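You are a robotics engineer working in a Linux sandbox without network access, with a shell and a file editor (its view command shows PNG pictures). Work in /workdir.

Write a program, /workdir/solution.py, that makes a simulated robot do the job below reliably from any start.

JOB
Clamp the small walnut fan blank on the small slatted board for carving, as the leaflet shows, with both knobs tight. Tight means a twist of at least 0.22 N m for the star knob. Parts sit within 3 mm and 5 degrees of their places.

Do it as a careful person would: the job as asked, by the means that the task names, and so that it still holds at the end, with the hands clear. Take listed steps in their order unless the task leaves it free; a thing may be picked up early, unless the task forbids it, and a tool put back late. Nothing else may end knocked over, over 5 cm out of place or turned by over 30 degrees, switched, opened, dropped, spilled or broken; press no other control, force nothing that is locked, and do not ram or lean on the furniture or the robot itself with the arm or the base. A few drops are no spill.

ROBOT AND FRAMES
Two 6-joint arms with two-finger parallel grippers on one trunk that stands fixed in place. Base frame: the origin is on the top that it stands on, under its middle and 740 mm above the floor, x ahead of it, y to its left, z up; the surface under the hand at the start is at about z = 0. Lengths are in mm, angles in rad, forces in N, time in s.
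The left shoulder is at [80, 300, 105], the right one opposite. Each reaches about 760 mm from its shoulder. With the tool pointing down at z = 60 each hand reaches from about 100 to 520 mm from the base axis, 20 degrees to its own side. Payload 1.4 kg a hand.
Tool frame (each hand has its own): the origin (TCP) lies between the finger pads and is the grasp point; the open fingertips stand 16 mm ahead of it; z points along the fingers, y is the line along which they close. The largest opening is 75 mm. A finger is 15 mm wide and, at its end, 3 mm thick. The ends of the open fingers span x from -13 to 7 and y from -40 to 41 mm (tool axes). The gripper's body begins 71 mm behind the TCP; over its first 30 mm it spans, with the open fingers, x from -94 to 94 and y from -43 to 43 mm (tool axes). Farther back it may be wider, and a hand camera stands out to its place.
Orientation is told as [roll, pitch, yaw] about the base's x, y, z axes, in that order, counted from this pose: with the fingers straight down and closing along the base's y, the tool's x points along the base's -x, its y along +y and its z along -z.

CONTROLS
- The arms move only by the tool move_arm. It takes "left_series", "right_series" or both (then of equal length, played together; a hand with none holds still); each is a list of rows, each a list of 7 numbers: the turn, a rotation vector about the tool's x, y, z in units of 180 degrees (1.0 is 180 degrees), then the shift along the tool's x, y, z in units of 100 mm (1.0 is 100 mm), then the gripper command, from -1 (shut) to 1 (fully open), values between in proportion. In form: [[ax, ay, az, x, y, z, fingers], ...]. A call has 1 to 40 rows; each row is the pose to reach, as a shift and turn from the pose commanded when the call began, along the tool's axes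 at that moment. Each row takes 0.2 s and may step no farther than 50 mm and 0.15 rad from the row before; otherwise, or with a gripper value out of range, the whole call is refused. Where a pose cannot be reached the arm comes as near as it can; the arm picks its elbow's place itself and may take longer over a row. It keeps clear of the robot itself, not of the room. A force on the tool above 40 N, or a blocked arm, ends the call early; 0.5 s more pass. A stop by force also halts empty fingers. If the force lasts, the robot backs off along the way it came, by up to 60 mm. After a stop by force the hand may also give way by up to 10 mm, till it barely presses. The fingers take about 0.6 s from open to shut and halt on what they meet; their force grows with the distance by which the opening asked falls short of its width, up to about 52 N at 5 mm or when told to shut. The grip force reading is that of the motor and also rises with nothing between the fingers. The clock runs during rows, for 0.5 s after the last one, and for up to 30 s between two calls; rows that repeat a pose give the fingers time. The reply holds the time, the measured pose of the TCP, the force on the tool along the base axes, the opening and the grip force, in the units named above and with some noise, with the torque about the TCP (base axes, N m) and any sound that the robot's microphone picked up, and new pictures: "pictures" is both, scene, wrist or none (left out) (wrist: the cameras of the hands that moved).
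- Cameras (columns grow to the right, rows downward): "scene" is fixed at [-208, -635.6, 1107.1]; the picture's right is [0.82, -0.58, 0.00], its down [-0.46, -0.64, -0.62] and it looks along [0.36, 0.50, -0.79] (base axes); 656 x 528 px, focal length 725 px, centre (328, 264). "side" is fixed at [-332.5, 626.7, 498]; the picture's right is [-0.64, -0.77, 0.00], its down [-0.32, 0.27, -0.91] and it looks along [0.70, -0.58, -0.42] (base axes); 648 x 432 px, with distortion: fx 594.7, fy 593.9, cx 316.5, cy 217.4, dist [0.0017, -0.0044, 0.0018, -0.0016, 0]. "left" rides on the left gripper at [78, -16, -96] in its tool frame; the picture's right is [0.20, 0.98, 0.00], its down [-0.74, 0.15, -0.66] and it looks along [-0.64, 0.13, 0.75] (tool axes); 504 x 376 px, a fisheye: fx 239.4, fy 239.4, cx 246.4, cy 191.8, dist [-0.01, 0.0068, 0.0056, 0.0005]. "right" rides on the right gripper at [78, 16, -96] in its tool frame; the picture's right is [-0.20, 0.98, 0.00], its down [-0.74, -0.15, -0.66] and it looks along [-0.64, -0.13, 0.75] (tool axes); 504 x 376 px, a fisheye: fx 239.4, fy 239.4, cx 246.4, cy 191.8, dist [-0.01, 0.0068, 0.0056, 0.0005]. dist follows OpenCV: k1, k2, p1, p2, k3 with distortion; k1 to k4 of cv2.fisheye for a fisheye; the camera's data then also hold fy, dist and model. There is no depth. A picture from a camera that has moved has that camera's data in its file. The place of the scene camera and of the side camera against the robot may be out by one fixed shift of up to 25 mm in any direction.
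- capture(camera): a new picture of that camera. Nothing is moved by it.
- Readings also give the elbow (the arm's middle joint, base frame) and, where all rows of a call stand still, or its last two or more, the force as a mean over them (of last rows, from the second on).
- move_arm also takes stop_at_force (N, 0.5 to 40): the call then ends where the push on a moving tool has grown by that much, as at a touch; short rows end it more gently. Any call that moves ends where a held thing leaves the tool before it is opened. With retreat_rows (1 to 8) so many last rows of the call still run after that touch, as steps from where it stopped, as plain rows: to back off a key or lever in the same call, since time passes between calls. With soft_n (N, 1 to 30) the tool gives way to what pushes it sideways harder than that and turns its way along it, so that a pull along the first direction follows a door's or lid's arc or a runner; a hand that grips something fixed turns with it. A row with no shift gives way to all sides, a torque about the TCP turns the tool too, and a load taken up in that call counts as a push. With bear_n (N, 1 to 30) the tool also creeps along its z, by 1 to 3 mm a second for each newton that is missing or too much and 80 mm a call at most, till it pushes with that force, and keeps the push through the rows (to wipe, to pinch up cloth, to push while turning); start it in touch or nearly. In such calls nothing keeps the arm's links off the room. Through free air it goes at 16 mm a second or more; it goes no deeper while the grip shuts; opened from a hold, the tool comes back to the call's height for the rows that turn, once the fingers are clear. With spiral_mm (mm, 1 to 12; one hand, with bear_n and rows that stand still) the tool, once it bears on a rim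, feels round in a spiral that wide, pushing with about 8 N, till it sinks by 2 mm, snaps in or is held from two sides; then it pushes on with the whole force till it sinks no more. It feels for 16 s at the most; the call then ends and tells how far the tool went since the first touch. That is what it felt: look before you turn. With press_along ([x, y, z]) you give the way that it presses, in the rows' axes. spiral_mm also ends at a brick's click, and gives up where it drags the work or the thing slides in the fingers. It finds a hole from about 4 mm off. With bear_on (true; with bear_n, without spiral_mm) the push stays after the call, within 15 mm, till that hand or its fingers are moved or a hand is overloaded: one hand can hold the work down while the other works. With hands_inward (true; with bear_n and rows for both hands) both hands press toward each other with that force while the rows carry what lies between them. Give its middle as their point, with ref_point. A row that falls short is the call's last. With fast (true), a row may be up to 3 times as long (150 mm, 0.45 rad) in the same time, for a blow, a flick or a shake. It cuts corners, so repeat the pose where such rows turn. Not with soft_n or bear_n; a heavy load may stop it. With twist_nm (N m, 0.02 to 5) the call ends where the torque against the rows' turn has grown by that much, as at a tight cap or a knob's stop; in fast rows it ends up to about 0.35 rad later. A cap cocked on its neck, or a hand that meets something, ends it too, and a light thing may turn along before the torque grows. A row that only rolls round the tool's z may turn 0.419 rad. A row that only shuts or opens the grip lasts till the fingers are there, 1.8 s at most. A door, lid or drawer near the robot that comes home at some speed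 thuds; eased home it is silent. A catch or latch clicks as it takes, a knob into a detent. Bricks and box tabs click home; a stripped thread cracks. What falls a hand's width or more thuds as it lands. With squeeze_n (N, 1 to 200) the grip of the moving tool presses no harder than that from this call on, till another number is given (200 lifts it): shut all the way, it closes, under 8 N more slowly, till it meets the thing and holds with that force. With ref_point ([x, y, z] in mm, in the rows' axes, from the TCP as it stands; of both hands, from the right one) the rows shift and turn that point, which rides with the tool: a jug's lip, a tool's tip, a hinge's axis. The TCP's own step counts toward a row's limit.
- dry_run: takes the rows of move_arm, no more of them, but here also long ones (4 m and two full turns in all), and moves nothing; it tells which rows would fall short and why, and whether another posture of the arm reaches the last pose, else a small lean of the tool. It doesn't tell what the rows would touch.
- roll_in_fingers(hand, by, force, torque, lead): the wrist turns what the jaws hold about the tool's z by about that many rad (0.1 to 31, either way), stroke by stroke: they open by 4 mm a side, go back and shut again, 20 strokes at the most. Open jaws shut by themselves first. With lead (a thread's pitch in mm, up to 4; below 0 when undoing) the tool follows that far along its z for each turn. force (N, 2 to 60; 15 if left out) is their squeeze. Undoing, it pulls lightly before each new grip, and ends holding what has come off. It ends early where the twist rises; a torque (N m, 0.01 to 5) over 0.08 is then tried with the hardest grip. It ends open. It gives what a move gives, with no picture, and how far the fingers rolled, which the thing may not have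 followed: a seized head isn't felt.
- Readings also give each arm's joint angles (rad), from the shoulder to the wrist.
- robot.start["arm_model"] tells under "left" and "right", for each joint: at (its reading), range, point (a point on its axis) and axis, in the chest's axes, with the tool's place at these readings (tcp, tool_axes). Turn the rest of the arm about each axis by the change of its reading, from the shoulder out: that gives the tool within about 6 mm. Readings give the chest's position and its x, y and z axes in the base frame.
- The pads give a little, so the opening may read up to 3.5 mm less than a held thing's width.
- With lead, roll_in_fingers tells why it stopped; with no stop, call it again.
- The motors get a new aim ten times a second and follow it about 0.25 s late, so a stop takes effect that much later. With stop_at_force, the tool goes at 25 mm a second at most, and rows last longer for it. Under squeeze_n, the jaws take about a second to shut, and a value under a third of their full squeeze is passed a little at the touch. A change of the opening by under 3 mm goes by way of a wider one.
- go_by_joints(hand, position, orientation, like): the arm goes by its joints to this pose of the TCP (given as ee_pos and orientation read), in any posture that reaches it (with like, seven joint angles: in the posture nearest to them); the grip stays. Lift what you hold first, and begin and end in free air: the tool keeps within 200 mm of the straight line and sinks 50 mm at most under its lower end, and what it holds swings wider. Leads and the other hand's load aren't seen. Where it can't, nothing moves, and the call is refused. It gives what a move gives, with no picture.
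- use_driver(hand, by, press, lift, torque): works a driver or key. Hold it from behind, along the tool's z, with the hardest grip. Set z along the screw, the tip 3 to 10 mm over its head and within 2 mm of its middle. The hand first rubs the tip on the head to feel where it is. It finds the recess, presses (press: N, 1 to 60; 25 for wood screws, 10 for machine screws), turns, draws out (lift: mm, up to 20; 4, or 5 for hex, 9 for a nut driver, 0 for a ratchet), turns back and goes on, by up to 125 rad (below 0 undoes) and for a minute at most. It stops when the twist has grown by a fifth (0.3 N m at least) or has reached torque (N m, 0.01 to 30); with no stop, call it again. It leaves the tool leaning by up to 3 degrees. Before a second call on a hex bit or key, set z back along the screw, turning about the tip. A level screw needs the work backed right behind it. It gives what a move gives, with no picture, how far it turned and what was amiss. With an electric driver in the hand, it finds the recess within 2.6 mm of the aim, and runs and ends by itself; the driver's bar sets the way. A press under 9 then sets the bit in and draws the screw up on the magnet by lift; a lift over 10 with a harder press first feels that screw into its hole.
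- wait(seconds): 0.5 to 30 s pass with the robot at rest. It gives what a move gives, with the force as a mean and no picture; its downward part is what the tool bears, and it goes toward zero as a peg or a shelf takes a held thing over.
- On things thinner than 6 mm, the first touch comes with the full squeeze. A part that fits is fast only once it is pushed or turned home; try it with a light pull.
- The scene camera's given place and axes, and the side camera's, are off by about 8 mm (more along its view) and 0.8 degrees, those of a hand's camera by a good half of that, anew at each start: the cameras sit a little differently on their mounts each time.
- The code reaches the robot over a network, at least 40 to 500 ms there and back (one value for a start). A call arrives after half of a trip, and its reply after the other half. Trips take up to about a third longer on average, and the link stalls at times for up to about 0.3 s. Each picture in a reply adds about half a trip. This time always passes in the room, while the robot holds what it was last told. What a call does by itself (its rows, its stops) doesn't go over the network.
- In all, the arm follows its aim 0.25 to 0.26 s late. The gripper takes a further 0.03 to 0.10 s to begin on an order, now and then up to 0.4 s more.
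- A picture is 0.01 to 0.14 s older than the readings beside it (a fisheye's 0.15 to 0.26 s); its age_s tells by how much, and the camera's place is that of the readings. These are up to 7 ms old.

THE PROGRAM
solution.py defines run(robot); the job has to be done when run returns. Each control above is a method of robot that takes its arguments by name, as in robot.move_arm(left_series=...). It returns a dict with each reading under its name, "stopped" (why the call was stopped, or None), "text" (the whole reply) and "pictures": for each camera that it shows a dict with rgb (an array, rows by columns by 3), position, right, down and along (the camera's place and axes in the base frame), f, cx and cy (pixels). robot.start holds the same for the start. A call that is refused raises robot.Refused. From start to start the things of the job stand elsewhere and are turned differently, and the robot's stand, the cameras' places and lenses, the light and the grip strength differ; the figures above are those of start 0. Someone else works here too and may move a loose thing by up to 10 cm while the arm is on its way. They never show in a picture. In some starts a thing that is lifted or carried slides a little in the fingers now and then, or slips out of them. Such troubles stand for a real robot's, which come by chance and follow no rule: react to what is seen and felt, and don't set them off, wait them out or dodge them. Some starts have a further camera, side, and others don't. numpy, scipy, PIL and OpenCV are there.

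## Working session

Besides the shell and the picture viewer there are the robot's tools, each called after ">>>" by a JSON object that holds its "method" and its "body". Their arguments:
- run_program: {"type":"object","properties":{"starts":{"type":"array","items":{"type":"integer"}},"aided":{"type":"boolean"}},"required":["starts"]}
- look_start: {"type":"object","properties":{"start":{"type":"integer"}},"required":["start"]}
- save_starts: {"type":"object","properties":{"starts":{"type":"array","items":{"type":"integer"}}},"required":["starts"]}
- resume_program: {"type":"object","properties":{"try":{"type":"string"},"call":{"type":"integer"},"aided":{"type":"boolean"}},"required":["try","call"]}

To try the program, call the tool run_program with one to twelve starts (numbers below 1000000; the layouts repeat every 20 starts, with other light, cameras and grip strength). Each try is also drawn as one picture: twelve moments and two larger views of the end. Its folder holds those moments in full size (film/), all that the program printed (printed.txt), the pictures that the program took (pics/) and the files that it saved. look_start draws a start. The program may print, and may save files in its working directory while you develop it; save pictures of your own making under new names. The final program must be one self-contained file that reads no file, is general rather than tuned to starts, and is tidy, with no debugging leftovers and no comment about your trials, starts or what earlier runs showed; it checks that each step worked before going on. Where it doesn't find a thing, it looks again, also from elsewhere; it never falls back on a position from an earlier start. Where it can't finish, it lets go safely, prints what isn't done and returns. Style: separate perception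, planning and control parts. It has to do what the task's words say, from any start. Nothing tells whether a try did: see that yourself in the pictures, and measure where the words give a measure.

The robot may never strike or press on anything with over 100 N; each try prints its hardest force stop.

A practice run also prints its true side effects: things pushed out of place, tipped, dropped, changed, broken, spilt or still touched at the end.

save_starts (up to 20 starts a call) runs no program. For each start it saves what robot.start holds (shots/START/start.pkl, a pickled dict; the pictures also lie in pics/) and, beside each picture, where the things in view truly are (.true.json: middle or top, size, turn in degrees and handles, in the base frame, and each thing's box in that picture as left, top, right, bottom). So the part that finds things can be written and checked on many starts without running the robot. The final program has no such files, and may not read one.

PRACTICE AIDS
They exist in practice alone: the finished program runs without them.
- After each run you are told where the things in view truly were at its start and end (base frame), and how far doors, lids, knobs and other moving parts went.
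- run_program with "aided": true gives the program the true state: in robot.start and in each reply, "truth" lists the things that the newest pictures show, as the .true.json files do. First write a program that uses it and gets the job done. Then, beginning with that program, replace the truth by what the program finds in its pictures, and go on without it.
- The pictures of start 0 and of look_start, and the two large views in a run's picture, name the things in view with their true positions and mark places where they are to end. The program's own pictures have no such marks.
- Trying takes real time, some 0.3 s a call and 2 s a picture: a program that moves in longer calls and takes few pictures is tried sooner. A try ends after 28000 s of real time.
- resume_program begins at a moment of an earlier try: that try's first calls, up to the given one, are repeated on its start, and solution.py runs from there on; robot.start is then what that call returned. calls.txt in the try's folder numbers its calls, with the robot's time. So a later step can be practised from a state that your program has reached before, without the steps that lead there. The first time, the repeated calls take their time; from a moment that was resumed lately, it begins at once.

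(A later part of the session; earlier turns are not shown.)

```bash
cd /workdir && ls && wc -l src/*.py
```

```text
__pycache__
build.py
cl.py
crop.py
env.sh
exp
ih.py
lg.sh
lst.py
mont.py
pics
rp.py
runs
shots
sm.sh
solution.py
src
start0
t1.py
t10.py
t11.py
t12.py
t13.py
t14.py
t15.py
t16.py
t17.py
t17v.py
t18.py
t19.py
t2.py
t20.py
t21.py
t22.py
t23.py
t24.py
t25.py
t26.py
t27.py
t28.py
t29.py
t3.py
t30.py
t31.py
t32.py
t33.py
t34.py
t35.py
t36.py
t37.py
t38.py
t4.py
t40.py
t41.py
t42.py
t43.py
t44.py
t45.py
t46.py
t47.py
t48.py
t49.py
t5.py
t6.py
t7.py
t8.py
t9.py
v
   139 src/a_geometry.py
   332 src/b_models.py
   254 src/c_vision.py
   176 src/d_calibration.py
   397 src/e_finding.py
   127 src/f_routes.py
   249 src/g_grasps.py
   161 src/h_control.py
   219 src/i_survey.py
   253 src/j_handling.py
   160 src/k_job.py
  2467 total
```

```bash
cd /workdir && cat src/e_finding.py
```

```text
from d_calibration import *

# =============================================================================
# Perception: finding the things on the bench
# =============================================================================

BENCH_LOW, BENCH_HIGH = np.array([-60.0, -760.0]), np.array([720.0, 760.0])


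def bench_grid(cell):
    return np.stack(np.meshgrid(*map(np.arange, BENCH_LOW, BENCH_HIGH, (cell, cell)), indexing="ij"), -1)


ROBOT_STANDS = Shape().add_solids(prism(circle(48, 12), 0, 100),
                                  *[prism(circle(36, 12, base[:2]), 0, 110) for base in ARM_BASE.values()])


class Terrain:
    """A height map of all that stands on the bench."""

    CELL = 2.0
    GRID = bench_grid(CELL)

    def __init__(self, things=(), heights=0.0):
        self.heights = np.full(self.GRID.shape[:2], heights, np.float32)
        self._widened = {}
        for shape, pose in things:
            for solid in shape.solids:
                self._add(solid, pose)

    def _cells(self, points):
        cells = np.rint((points[..., :2] - BENCH_LOW) / self.CELL).astype(int)
        return np.clip(cells[..., 0], 0, len(self.GRID) - 1), np.clip(cells[..., 1], 0, self.GRID.shape[1] - 1)

    def _add(self, solid, pose):
        area = tuple(slice(cells.min(), cells.max() + 1) for cells in self._cells(apply(pose, solid.vertices)))
        planes = solid.planes @ inv(pose)
        slope = np.where(np.abs(planes[:, 2]) < 1e-6, 1e-6, planes[:, 2])
        levels = -(self.GRID[area] @ planes[:, :2].T + planes[:, 3]) / slope
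        top, bottom = levels[..., slope > 0].min(-1), levels[..., slope < 0].max(-1)
        self.heights[area] = np.maximum(self.heights[area], np.where(top >= bottom, top, 0))

    def height(self, points, margin=0):
        """The greatest height within a sideways margin of each point."""
        if margin not in self._widened:
            span = np.arange(-int(margin / self.CELL), int(margin / self.CELL) + 1) * self.CELL
            disc = np.hypot(span, span[:, None]) <= margin + self.CELL / 4
            self._widened[margin] = cv2.dilate(self.heights, disc.astype(np.uint8))
        return self._widened[margin][self._cells(np.asarray(points))]

    def headroom(self, poses, points, margins):
        """For each margin and pose, the least height of the points above what is beneath them."""
        placed = np.float32(points) @ np.float32(poses[:, :3, :3]).transpose(0, 2, 1) + np.float32(poses[:, None, :3, 3])
        return np.array([(placed[..., 2] - self.height(placed, margin)).min(1) for margin in margins])


def plan_view(views, materials, z, cell, known=()):
    """A map of one level, from -1 to 1 by whether it shows the material, and 0 where unseen."""
    grid = bench_grid(cell)
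    points = np.dstack([grid, np.full(grid.shape[:2], z)])
    total, weights = np.zeros((2, *grid.shape[:2]))
    for view in views:
        steepness = unit(view.eye - points)[..., 2] ** 4
        free = view.free_of(known)
        both = sample(np.dstack([(2 * view.material(*materials) - 1) * free, free]), view.project(points))
        total += steepness * both[..., 0]
        weights += steepness * both[..., 1]
    return (total / (weights + 0.05)).astype(np.float32)


def flat_matches(views, materials, z, covers, reach, cell=5.0):
    """Yields level poses at which a patch of a material fits, the best first, with scores of up to 1.

    covers tells for points in the patch's own frame whether they belong to it.
    """
    plan = plan_view(views, materials, z, cell)
    span = np.arange(-(reach // cell) - 4, reach // cell + 5) * cell
    offsets = np.stack(np.meshgrid(span, span, indexing="ij"), -1)
    grid, yaws, scores = bench_grid(cell), np.radians(np.arange(0, 360, 4)), []
    for yaw in yaws:
        inside = covers(*np.moveaxis(offsets @ rot(EZ * yaw)[:2, :2], -1, 0)).astype(np.float32)
        around = cv2.dilate(inside, cv2.getStructuringElement(cv2.MORPH_ELLIPSE, (9, 9))) - inside
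        scores.append(cv2.filter2D(plan, -1, (inside / inside.sum() - around / around.sum()) / 2))
    best, headings = np.max(scores, axis=0), yaws[np.argmax(scores, axis=0)]
    while best.max() > -1:
        peak = np.unravel_index(best.argmax(), best.shape)
        yield flat_pose(*grid[peak], headings[peak]), best[peak]
        best[np.linalg.norm(grid - grid[peak], axis=-1) < reach] = -1


def find_flat(*patch):
    return next(flat_matches(*patch))


def sees(view, point, distance):
    return np.linalg.norm(view.eye - point) < distance and sample(view.free, view.project(point)) > 0.9


def rough_sightings(views):
    """Sightings of the board by cameras whose poses are only roughly known."""
    def slats(x, y):
        return (abs(x) < 165) & (abs(y) < 95) & ((abs(x) > 100) | (abs(y + 66) > 10))

    for rough, _ in itertools.islice(flat_matches(views, ["board"], BOARD_TOP, slats, 190), 5):
        useful = [view for view in views if np.linalg.norm(view.eye - rough[:3, 3]) < 400
                  and visible_trace(view, BOARD, rough)[1] > 0.5]
        options = [[s for view in useful if (s := sight_board(view, align_board(view, guess), (12, 0.04)))]
                   for guess in (rough, rough @ flat_pose(0, 0, np.pi))]
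        if any(options):
            return max(options, key=lambda option: sum(s.support for s in option)), useful
    return [], []


def find_board(calibration, views):
    """Finds the board in views of arms that are not yet calibrated, and calibrates them on it."""
    sightings, useful = rough_sightings(views)
    if not sightings:
        return False
    clearest = max(sightings, key=lambda s: s.support)
    board = clearest.view.pose @ clearest.board
    calibration.board = flat_pose(*board[:2, 3], yaw_of(board))
    calibration.sightings = sightings
    calibration.solve((100, 50, 20, 10, 5, 5))
    calibration.sightings = [s for view in useful
                             if (s := sight_board(calibration.place(view), calibration.board, (5, 0.02)))]
    calibration.solve((20, 10, 5))
    return True


def best_views(views, point, count, distance=520):
    """Views that show a point: the nearest first, then others from unlike directions."""
    left, chosen = [view for view in views if sees(view, point, distance)], []
    while left and len(chosen) < count:
        chosen.append(max(left, key=lambda view: min([angle_between(view.eye - point, other.eye - point)
                                                      for other in chosen] + [0.6])
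                          * sample(view.free, view.project(point) + circle(22, 8)).mean() ** 2
                          / np.linalg.norm(view.eye - point) ** 2))
        left.remove(chosen[-1])
    return chosen


def vacant(point, things):
    return all(shape.distance(apply(inv(pose), point)) > 6 for shape, pose in things)


def find_leaflet(views, others):
    rough, score = find_flat(views, ["paper"], 0, lambda x, y: (abs(x) < 215) & (y > 0) & (y < 60), 225)
    if score < 0.3:
        return []
    if rough[:3, 1] @ rough[:3, 3] < 0:
        rough = rough @ flat_pose(0, 60, np.pi)
    views = sorted(views, key=lambda view: np.linalg.norm(view.eye - rough[:3, 3]))[:14]
    prior = near(rough, [20, 20, 0.1, 0.005, 0.001, 0.05])
    return [(LEAFLET, fit_shape(LEAFLET, rough, views, prior, (12, 8, 5, 3, 2), others).pose)]


def find_tray(shape, materials, covers, views, others):
    for rough, score in flat_matches(views, materials, TRAY_TOP, covers, shape.radius):
        if score < 0.3:
            break
        if vacant(rough[:3, 3], others) and (seeing := best_views(views, rough[:3, 3], 4)):
            fit = max((fit_shape(shape, pose, seeing, near(pose, [8, 8, 0.1, 0.001, 0.001, 0.05]), (8, 5, 3, 2))
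                       for pose in (rough, rough @ flat_pose(0, 0, np.pi))), key=lambda fit: fit.quality)
            if fit.quality > 0.4:
                return [(shape, fit.pose)]
    return []


def find_trays(views, others):
    def felt_round_rack(x, y):
        return (abs(x) < 107) & (abs(y) < 97) & ((abs(x) > 85) | (abs(y + 71) > 17))

    large = find_tray(TRAYS[0], ["felt", "walnut"], felt_round_rack, views, others)
    return large + find_tray(TRAYS[1], ["felt", "purple"], lambda x, y: (abs(x) < 92) & (abs(y) < 67), views, others + large)


def find_cloth(views, screens, cell=10.0):
    """A height map of the cloths: heaps that slope up from their edges, as high as the views leave room for."""
    cloths = [name for name in MATERIALS if "cloth" in name]
    footprint = ndimage.binary_opening(ndimage.binary_fill_holes(plan_view(views, cloths, 5, cell) > 0), np.ones((4, 4)))
    levels = np.arange(10, 121, 10.0)
    points = np.vstack([at_height(bench_grid(cell)[footprint], z) for z in levels])
    clear = np.zeros(len(points))
    for view in views:
        cloth = cv2.dilate(cv2.morphologyEx(view.material(*cloths), cv2.MORPH_CLOSE, np.ones((9, 9))), None)
        other = cv2.blur(view.material("wood", "felt", "board", "paper", "walnut") * (cloth < 0.5), (5, 5))
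        through = sample(other, view.project(points)) > 0.6
        for shape, pose in screens:
            through &= ~shape.hides(apply(inv(pose), view.eye), apply(inv(pose), points), 10)
        clear += through
    heights = np.zeros(footprint.shape, np.float32)
    heights[footprint] = (levels[:, None] * (clear.reshape(len(levels), -1) < 1)).max(0).clip(10)
    heights = np.minimum(heights, 1.5 * cell * ndimage.distance_transform_edt(footprint))
    return cv2.resize(heights, Terrain.GRID.shape[1::-1], interpolation=cv2.INTER_NEAREST)


def roundness_map(views, z, radius, cell):
    """A map of one level by how clearly a wooden ball of that radius is outlined there."""
    grid = bench_grid(cell)
    points = np.dstack([grid, np.full(grid.shape[:2], z)])
    total, weights = np.zeros((2, *grid.shape[:2]))
    for view in views:
        ranges = np.linalg.norm(view.eye - points, axis=-1)
        close = ranges < 420
        centres, sizes = view.project(points[close]), view.focal[0] * radius / ranges[close, None]
        outline, seen = 0, 0
        for spoke, doubled in zip(circle(1, 12), circle(1, 6)):
            response = np.dstack([cv2.dilate(view.grain @ np.float32(doubled) * view.free, np.ones((5, 5))), view.free])
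            ends = sample(response, np.array([centres + sizes * spoke, centres - sizes * spoke]))
            outline, seen = outline + np.sqrt(ends[..., 0].clip(0).prod(0)) / 6, seen + ends[..., 1].prod(0) / 6
        wood = sample(cv2.blur(view.material("wood"), (11, 11)), centres)
        weight = seen ** 4 * (200 / ranges[close]) ** 2
        total[close] += weight * outline * wood ** 2
        weights[close] += weight
    return (total / (weights + 0.1)).astype(np.float32)


def likely_points(kind, views, ground, others, cell=4.0):
    """Points where the middle of such a part may be, besides the known others; the likeliest come first."""
    grid, found = bench_grid(cell), []
    for z in (16, 30, 44):
        if kind is DOG:
            evidence = roundness_map(views, z, 13.5, cell) * (ground.height(grid, 6) < z - 8)
        else:
            coloured = plan_view(views, [kind.material], z, cell, others).clip(0)
            spot, around = (cv2.GaussianBlur(coloured, (0, 0), k * kind.shape.radius / cell) for k in (0.33, 1.2))
            evidence = spot - 1.5 * around
        peaks = (evidence == cv2.dilate(evidence, np.ones((7, 7)))) & (evidence > 0.07)
        found += [(value, np.r_[point, z]) for value, point in zip(evidence[peaks], grid[peaks])]
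    points = []
    for _, point in sorted(found, key=lambda pair: -pair[0]):
        if vacant(point, others) and all(np.linalg.norm((point - other)[:2]) > 22 for other in points):
            points.append(point)
    return points


def match_shifts(view, cues, shape, pose, shifts, others=()):
    """How well the shape's outline matches the view after each shift; cues are its grain and material."""
    line, _ = visible_trace(view, shape, pose, others, masked=False)
    line = line[line.outline | (line.edges[:, 15] == PAINTED)]
    line = line[::len(line.pixels) // 40 + 1]
    middle = apply(pose, shape.centre)
    pixels = line.pixels + (view.project(middle + shifts) - view.project(middle))[:, None]
    x, y = line.normals.T
    on, inside = sample(cues, pixels), sample(cues, pixels - 2.5 * line.normals)
    return (np.sqrt((on[..., 0] * (x * x - y * y) + on[..., 1] * 2 * x * y).clip(0)) * inside[..., 2]).sum(1) / max(len(x), 1)


def refine_part(kind, pose, views, others, spread=(4, 4, 3, 0.08, 0.08, 0.2), reaches=(5, 4, 3, 2, 2)):
    return fit_shape(kind.shape, pose, views, near(pose, spread, frame(None, kind.middle(pose))), reaches, others)


def cue_image(view, kind, masked=True):
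    cues = np.dstack([cv2.GaussianBlur(view.grain, (0, 0), 1.0), likeness(view.colour, np.float32(MATERIALS[kind.material]))])
    return cues * view.free[..., None] if masked else cues


def foot_levels(kind, point, ground):
    """The heights at which the lowest point of a part near a point may be; a dog may stand in a hole."""
    around = np.vstack([circle(radius, 8, point[:2]) for radius in (4, 0.7 * kind.shape.radius)])
    heights = np.unique(ground.height(around).round())
    levels = heights[np.diff(heights, prepend=-9) > 2]
    return np.r_[levels, levels[-1] - DOG_PEG] if kind is DOG and levels[-1] > DOG_PEG else levels


def settled(kind, pose, ground):
    """The nearest pose in which the part rests squarely on a level; the pose itself if none is near."""
    rests = unit(np.vstack([kind.spins[:, :3, :3] @ down for down in (*kind.downs, -EZ)]))
    down = -pose[2, :3]
    rest = rests[np.argmax(rests @ down)]
    if angle_between(rest, down) > 4 / kind.shape.radius:
        return pose
    R = pose[:3, :3] @ Rotation.align_vectors([down], [rest])[0].as_matrix()
    middle = kind.middle(pose)
    square = frame(R, middle - R @ kind.shape.centre)
    gap = min(foot_levels(kind, middle, ground) - apply(square, kind.shape.vertices)[:, 2].min(), key=abs)
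    return shifted(square, EZ * gap) if abs(gap) < 4 else pose


def best_fit_near(kind, point, views, ground, others):
    """The best fit of a part near a point, out of all the ways in which it may lie there."""
    views = best_views(views, point, 4)
    if not views:
        return None
    span = np.arange(-15, 15.1, 2.5)
    shifts = np.array(list(itertools.product(span, span, foot_levels(kind, point, ground))))
    cues = [cue_image(view, kind) for view in views[:3]]
    guesses = []
    for down in (*kind.downs, *kind.leanings):
        ranked = []
        for pose in frame(None, [*point[:2], 0]) @ kind.headings(down, 24):
            scores = sum(match_shifts(view, cue, kind.shape, pose, shifts) for view, cue in zip(views, cues))
            ranked.append((scores.max(), shifted(pose, shifts[scores.argmax()])))
        guesses += sorted(ranked, key=lambda pair: -pair[0])[:3]
    guesses.sort(key=lambda pair: -pair[0])
    return max((refine_part(kind, pose, views, others) for score, pose in guesses[:6] if score >= 0.75 * guesses[0][0]),
               key=lambda fit: fit.quality)


def identify(kind, point, views, ground, others):
    """Like best_fit_near, with a second search round the first fit where that lies far from the point."""
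    fit = best_fit_near(kind, point, views, ground, others)
    if fit is None or np.linalg.norm((kind.middle(fit.pose) - point)[:2]) < 11:
        return fit
    second = best_fit_near(kind, kind.middle(fit.pose), views, ground, others)
    return second if second and second.quality > fit.quality else fit


def find_fan(views, ground, others):
    rough, score = max((find_flat(views, ["walnut"], z + FAN_HEIGHT, lambda x, y: (y > 0) & (abs(np.hypot(x, y) - 72) < 28), 100)
                        for z in (0, BOARD_TOP)), key=lambda pair: pair[1])
    views = best_views(views, apply(rough, FAN.shape.centre), 4)
    if score < 0.15 or not views:
        return None
    levels = np.unique((ground.height(apply(rough, FAN.shape.vertices)) / 3).round() * 3)
    return max((refine_part(FAN, shifted(rough, EZ * z), views, others, (8, 8, 5, 0.05, 0.05, 0.1), (12, 8, 5, 3, 2, 2))
                for z in levels), key=lambda fit: fit.quality)


def convincing(kind, fit):
    return fit.evidence > (0.37 if kind is DOG else 0.42)


def overlaps(kind, pose, things):
    skin = apply(pose, kind.shape.edges[:, :3] - 2 * kind.shape.edges[:, 12:15])
    return any((shape.distance(apply(inv(other), skin)) < 0).mean() > 0.1 for shape, other in things)


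def supported(kind, pose, ground):
    """Whether the part rests on what is beneath it, neither floating nor sunk into it."""
    points = kind.shape.edges[:, :3]
    if kind is DOG and pose[2, 2] > 0.98 and ground.height(circle(13, 8, pose[:2, 3])).min() > DOG_PEG:
        return pose[2, 3] - ground.height(pose[:3, 3]) > -DOG_PEG - 4
    gaps = apply(pose, points)[:, 2] - ground.height(apply(pose, points))
    return np.percentile(gaps, 10) > -4 and ground.headroom(pose[None], points, (4,))[0, 0] < 6


def find_parts(kind, views, ground, others, count, centre=None):
    """Fits that may show some of count parts of a kind, besides the known others; the best come first."""
    if kind is FAN:
        fits = [find_fan(views, ground, others)]
    else:
        points = [point for point in likely_points(kind, views, ground, others)
                  if centre is None or np.linalg.norm((point - centre)[:2]) < 180][:count + 4]
        if centre is not None and all(np.linalg.norm((point - centre)[:2]) > 12 for point in points):
            points.append(centre)
        fits = [identify(kind, point, views, ground, others) for point in points]
    found, taken = [], list(others)
    for fit in sorted((fit for fit in fits if fit and fit.quality > 0.42), key=lambda fit: -fit.evidence):
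        if supported(kind, fit.pose, ground) and not overlaps(kind, fit.pose, taken):
            found.append(replace(fit, pose=settled(kind, fit.pose, ground)))
            taken.append((kind.shape, fit.pose))
    return found


def in_place(kind, pose, place, rise=0.0):
    """Whether a measured pose is well within the job's tolerance of a place, or of one up to rise above it."""
    offset = inv(place) @ pose
    shift = kind.middle(offset) - kind.shape.centre
    shift[2] -= np.clip(shift[2], 0, rise)
    if kind.folds > 1:
        return np.linalg.norm(shift) < 4 and angle_between(offset[:3, 2], EZ) < np.radians(9)
    return np.linalg.norm(shift) < 2.8 and np.linalg.norm(rotvec(offset)) < np.radians(3.5)


SLIDE_EVIDENCE = {DOG: 0.3, FAN: 0.15, CLAMP: 0.24, KNOB: 0.15}


def slid_poses(kind, view, held, fingers):
    """The likeliest poses of a part that may have slid and turned between the pads."""
    cues, guesses = cue_image(view, kind, masked=False), []
    shifts = np.array(list(itertools.product(np.arange(-12, 12.1), [0], [-2, 0, 2]))) @ view.tool[:3, :3].T
    for slide, turn in itertools.product(range(-5, 16, 5), np.radians(range(-24, 25, 6))):
        pose = view.tool @ frame(rot(EY * turn), EZ * slide) @ held
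        scores = match_shifts(view, cues, kind.shape, pose, shifts, fingers)
        guesses.append((scores.max() - 0.1 * abs(turn), shifted(pose, shifts[scores.argmax()])))
    return [pose for _, pose in sorted(guesses, key=lambda pair: -pair[0])[:5]]


def find_in_hand(kind, view, held, suspicion):
    """The fit of a part that was gripped in the pose `held`, and whether it has clearly slid since.

    The greater the suspicion, the less evidence it takes; with none, no slide is looked for.
    """
    pieces = [piece for side in (1, -1) for piece in finger_pieces(side, view.opening + 4)]
    fingers = [(Shape().add_solids(*pieces), view.tool)]

    def refine(pose, turning):
        prior = near(pose, (2, 0.7, 2, 0.015, turning, 0.02), view.tool)
        return fit_shape(kind.shape, pose, [view], prior, others=fingers, slack=0.01, masked=False)

    kept = refine(view.tool @ held, 0.02)
    if suspicion:
        slid = max((refine(pose, 0.05) for pose in slid_poses(kind, view, held, fingers)), key=lambda fit: fit.rough_quality)
        if (slid.rough_quality - kept.rough_quality) * suspicion > SLIDE_EVIDENCE[kind]:
            return slid, True
    return kept, False
```

```bash
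cd /workdir && cat src/i_survey.py; cat exp/ws.py; cat lg.sh sm.sh
```

```text
from h_control import *

# =============================================================================
# The job: looking round
# =============================================================================

# Joint angles of the left arm; the right arm mirrors them.
SURVEY = np.array([[0.5, 0.2, 1.25, 1.5, 0, 0], [-0.1, 0.24, 1.26, 1.5, 0, 0], [-0.7, 0.27, 1.28, 1.5, 0, 0],
                   [-1.0, 0.1, 1.52, 1.5, 0, 0], [-0.7, -0.3, 1.92, 1.5, 0, 0], [0.1, -0.3, 1.92, 1.5, 0, 0],
                   [0.9, -0.3, 1.92, 1.5, 0, 0]])
OUTSKIRTS = [np.array([x, y * side, 20]) for x, y in ((120, 120), (150, 520), (480, 480), (500, 150)) for side in (1, -1)]


@dataclass(eq=False)
class Part:
    """pose is None while its whereabouts are unknown; place numbers its place once it is fitted."""
    kind: Kind
    pose: np.ndarray = None
    place: int = None
    tight: bool = False
    failed_picks: tuple = ()

    @property
    def centre(self):
        return self.kind.middle(self.pose)


class Workshop:
    """The robot's arms, and what they have found out about the bench."""

    def __init__(self, robot):
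        self.calibration = Calibration({hand: read_joints(robot.start, hand) for hand in HANDS})
        self.arms = {hand: Arm(robot, self.calibration.arms[hand]) for hand in HANDS}
        self.trails = {hand: [] for hand in HANDS}
        self.bench_colours = dict.fromkeys(HANDS)
        self.fixtures = [(ROBOT_STANDS, np.eye(4))]
        self.cloth = 0.0
        self.parts = [Part(kind) for kind in (FAN, DOG, CLAMP, KNOB) for _ in kind.places]
        self.surveyed = False

    @property
    def board(self):
        return self.calibration.board

    def things(self, without=None):
        return [(part.kind.shape, part.pose) for part in self.parts if part.pose is not None and part is not without]

    def missing(self, kind):
        return [part for part in self.parts if part.kind is kind and part.pose is None]

    def terrain(self, without=None):
        return Terrain(self.fixtures + [(BOARD, self.board)] + self.things(without), self.cloth)

    def travel(self, arm, goal, terrain, opening=None, load=np.zeros((0, 3))):
        plan = partial(plan_route, arm.model, terrain, opening or arm.opening, load)
        start, trail = inverse(arm.hand, arm.aim), self.trails[arm.hand]
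        route = plan(start, goal)
        if route is None:
            route = plan_detour(plan, start, goal, [mirrored(PARK, arm.hand), *trail[-6:]])
        if route is None:
            raise Mishap(f"no free way for the {arm.hand} arm")
        trail.append(start)
        arm.follow(route, opening)

    def park(self, arm):
        if np.abs(arm.joints - mirrored(PARK, arm.hand)).max() > 0.1:
            self.travel(arm, mirrored(PARK, arm.hand), self.terrain())

    def use(self, hand):
        """One arm, with the other out of its way."""
        idle = self.arms[OTHER_HAND[hand]]
        self.park(idle)
        idle.aim_known = False
        return self.arms[hand]

    def look(self, arm):
        view = self.calibration.place(arm.photograph(self.bench_colours[arm.hand]))
        view.pose = arm.trim @ view.pose
        return view

    def anchor(self, arm, view):
        """Corrects a view, and the arm in its present posture, by the board; tells whether that was seen."""
        sighting = (sight_board(view, self.board, (1.5, 0.004), self.things(), (5, 3, 2, 2))
                    or sight_board(view, self.board, (6, 0.03), self.things(), (14, 10, 7, 5, 3, 2, 2)))
        if sighting is None:
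            return False
        seen = view.pose @ sighting.board
        if np.abs(apply(seen, BOARD.vertices) - apply(self.board, BOARD.vertices))[:, :2].max() > 5:
            self.calibration.board = flat_pose(*seen[:2, 3], yaw_of(seen))
            self.follow_board()
        pose = self.board @ inv(sighting.board)
        arm.trim, view.pose = pose @ inv(view.pose) @ arm.trim, pose
        return True

    def follow_board(self):
        for part in self.parts:
            if part.place is not None:
                part.pose = self.board @ part.kind.places[part.place]

    def look_round(self, point, count, distances=(220, 260, 320)):
        """Yields the arm and its view from each of several sides of a point."""
        terrain = self.terrain()
        terrain.heights = terrain.heights.clip(CLAMP.tallest if self.missing(CLAMP) else DOG.tallest + TRAY_TOP)
        for hand in sorted(HANDS, key=lambda hand: abs(np.linalg.norm((point - ARM_BASE[hand])[:2]) - 280)):
            if viewpoints := plan_viewpoints(self.arms[hand].model, terrain, point, distances, count):
                arm = self.use(hand)
                arm.rise_clear(terrain)
                for joints in sorted(viewpoints, key=lambda q: q[5]):
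                    self.travel(arm, joints, terrain, FULL_OPENING)
                    yield arm, self.look(arm)
                return

    def board_views(self, point, distances=(200, 240, 300)):
        """Views of a point over the board, each corrected by the board."""
        views = [view for arm, view in self.look_round(point, 3, distances) if self.anchor(arm, view)]
        if not views:
            self.surveyed = False
            raise Mishap("the slatted board is not where it was")
        return views

    def sweep(self, arm):
        views = []
        for joints in mirrored(SURVEY, arm.hand):
            arm.follow(np.linspace(inverse(arm.hand, arm.aim), joints, 12), FULL_OPENING)
            views.append(self.look(arm))
        arm.follow(np.linspace(inverse(arm.hand, arm.aim), mirrored(PARK, arm.hand), 12))
        return views

    def calibrate(self):
        views = []
        for arm in self.arms.values():
            arm.follow(np.linspace(arm.joints - [0, 0.12, 0, 0.05, 0, 0], mirrored(PARK, arm.hand), 12), FULL_OPENING)
        for hand, arm in self.arms.items():
            own = self.sweep(arm)
            self.bench_colours[hand] = bench_colour([view.picture for view in own])
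            for view in own:
                view.bench = self.bench_colours[hand]
            self.calibration.measure_mount(own)
            views += own
        if not find_board(self.calibration, [self.calibration.place(view) for view in views]):
            raise Mishap("the slatted board is not in sight")
        leaflet = find_leaflet([self.calibration.place(view) for view in views], [(BOARD, self.board)])
        over_board = np.linalg.norm(Terrain.GRID - self.board[:2, 3], axis=-1) < 220
        terrain = Terrain(self.fixtures + leaflet, np.where(over_board, 80, 150))
        for hand, arm in self.arms.items():
            known = [s.view.joints for s in self.calibration.sightings if s.view.hand == hand]
            viewpoints = plan_viewpoints(arm.model, terrain, apply(self.board, EZ * BOARD_TOP), (240, 290, 340, 400), 5, known)
            for joints in sorted(viewpoints, key=lambda q: q[5]):
                self.travel(arm, joints, terrain)
                views.append(self.look(arm))
                if sighting := sight_board(views[-1], align_board(views[-1], self.board), (10, 0.04)):
                    self.calibration.sightings.append(sighting)
                    self.calibration.solve((30, 10))
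            self.travel(arm, mirrored(PARK, hand), terrain)
        self.calibration.solve()
        return [self.calibration.place(view) for view in views]

    def survey(self):
        self.fixtures = self.fixtures[:1]
        views = self.calibrate()
        self.follow_board()
        self.fixtures += find_leaflet(views, [(BOARD, self.board)])
        self.cloth = find_cloth(views, self.fixtures)
        self.fixtures += find_trays(views, self.fixtures + [(BOARD, self.board)])
        for kind in filter(self.missing, (FAN, CLAMP, KNOB, DOG)):
            self.note_finds(self.missing(kind), views)
        self.surveyed = True

    def note_finds(self, missing, views, centre=None, doubted=()):
        """Gives missing parts of one kind the poses that the views show clearly, and returns the unclear fits."""
        kind = missing[0].kind
        fits = find_parts(kind, views, self.terrain(), [*self.things(), *doubted], len(missing), centre)
        poses = [fit.pose for fit in fits if convincing(kind, fit)][:len(missing)]
        if centre is not None:
            poses.sort(key=lambda pose: np.linalg.norm(kind.middle(pose) - centre))
        for part, pose in zip(missing, poses):
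            part.pose = pose
        return [fit for fit in fits if not convincing(kind, fit)]

    def places_to_look(self, kind, last, doubted):
        """Yields where a part was last, where one may have been glimpsed, and then the rest of the bench."""
        if last is not None:
            yield kind.middle(last)
        for arm in self.arms.values():
            self.park(arm)
        views = [view for arm in self.arms.values() for view in self.sweep(arm)]
        known = [*self.things(), *doubted]
        yield from (kind.middle(fit.pose) for fit in find_parts(kind, views, self.terrain(), known, 3)[:3])
        yield from likely_points(kind, views, self.terrain(), known)[:3]
        yield from OUTSKIRTS

    def search(self, part):
        """Finds a part anew. If it shows nowhere clearly, the best of the unclear finds has to do.

        What has eluded the fingers time after time may be no part at all, and is passed over for once.
        """
        kind, last, part.pose = part.kind, part.pose, None
        doubted = [(kind.shape, last)] if last is not None and len(part.failed_picks) == 3 else []
        visited, unclear = [], []

        def look_at(point, may_go_on):
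            if all(np.linalg.norm((point - other)[:2]) > 25 for other in visited):
                visited.append(point)
                views = [view for _, view in self.look_round(np.r_[point[:2], 20], 4)]
                fits = self.note_finds(sorted(self.missing(kind), key=lambda other: other is not part), views, point, doubted)
                unclear.extend(fit for fit in fits if fit.evidence > 0.27)
                if part.pose is None and fits and may_go_on:
                    look_at(kind.middle(fits[0].pose), False)

        for point in self.places_to_look(kind, last, doubted):
            look_at(point, True)
            if part.pose is not None:
                break
        else:
            if not doubted and not unclear:
                raise Mishap(f"a {kind.name} is nowhere to be seen")
            part.pose = last if doubted else max(unclear, key=lambda fit: fit.evidence).pose
        if last is None or np.linalg.norm(part.centre - kind.middle(last)) > 6:
            part.failed_picks = ()
"load(run) -> workshop rebuilt from a run's log (calibration cached), all views, survey views, true parts at the start"
from fake import *
import types,re
cv2.setNumThreads(1)
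def load(run,fresh=False):
    path='/workdir/runs/'+run;st,V=logviews(path);s=int(run.split('start')[1]);f=f'/workdir/v/ws_{run}.pkl'
    w=Workshop(types.SimpleNamespace(start=st));C=w.calibration
    sw=[v for h in HANDS for v in [v for v in V if v.hand==h][:len(SURVEY) if int(run[:3])>13 else 7]]
    if run.startswith('004'):S=sw+[v for h in HANDS for v in [v for v in V if v.hand==h][7:22:3]]
    elif os.path.exists(path+'/dbg.txt') and (m:=re.search(r'(\d+) t\d+ SURVEY',open(path+'/dbg.txt').read())):S=[v for v in V if v.i<=int(m[1])]
    else:S=V[:24]
    if fresh or not os.path.exists(f):
        for h in HANDS:C.measure_mount([v for v in sw if v.hand==h])
        find_board(C,[C.place(v) for v in sw])
        for v in S:
            if v not in sw and (g:=sight_board(C.place(v),align_board(v,C.board),(10,.04))):C.sightings.append(g);C.solve((30,10))
        C.solve();[C.place(v) for v in S]
        fx=find_leaflet(S,[(BOARD,C.board)])+find_trays(S,[(BOARD,C.board)])
        pickle.dump(([a.values for a in C.arms.values()],C.board,[([LEAFLET,*TRAYS].index(a),b) for a,b in fx]),open(f,'wb'))
    vals,C.board,fx=pickle.load(open(f,'rb'));w.fixtures+=[([LEAFLET,*TRAYS][a],b) for a,b in fx]
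    for a,x in zip(C.arms.values(),vals):a.values=x
    for v in V:C.place(v)
    return w,V,S,[(KINDS[t['name']],t) for t in truthlist(s%20) if t['name'] in KINDS]
def hmap(t,marks=()):
    im=cv2.applyColorMap((255*np.sqrt(t.heights.clip(0,200)/200)).astype(np.uint8),cv2.COLORMAP_TURBO)[...,::-1].copy()
    for p in marks:cv2.circle(im,tuple(int(c) for c in t._cells(np.array(p))[::-1]),3,(255,255,255),-1)
    return np.ascontiguousarray(im[::-1,::-1])
RUNS=['004_start0','004_start5','004_start8','004_start12','004_start13','004_start18','007_start17','007_start9','012_start0','012_start5','012_start9','012_start18']
#!/bin/bash
# lg.sh run from to [width]
grep -v "NOTE \['stops so far[^']*'\]" runs/$1/dbg.txt | awk -v a=$2 -v b=$3 '$1>=a && $1<=b' | cut -c1-${4:-220}
#!/bin/bash
# sm.sh PREFIX : one-line story of each run (. = probe, T/F = insertion result, ~ stopover, A sweep)
for d in runs/$1*; do echo -n "${d##*start}: "; grep -E "PLAN|home|thread|SPIRAL|MISHAP|ANYWH|CLEARING|SLID|CRASH|END" $d/dbg.txt | awk '{if($3=="PLAN")printf "|%s%s",substr($4,1,1),($0~/None/?"~":""); else if($3=="MISHAP") printf " M%s(%s)",$1,$NF; else if($3=="SPIRAL") printf "."; else if($3=="ANYWHERE") printf "A"; else if($3=="inhand") printf "<slid%s>",$1; else if($3=="CLEARING"||$3=="CRASH"||$3=="END") printf " %s%s",$3,$4; else printf "%s",substr($4,1,1)}'| cut -c1-300; done
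```

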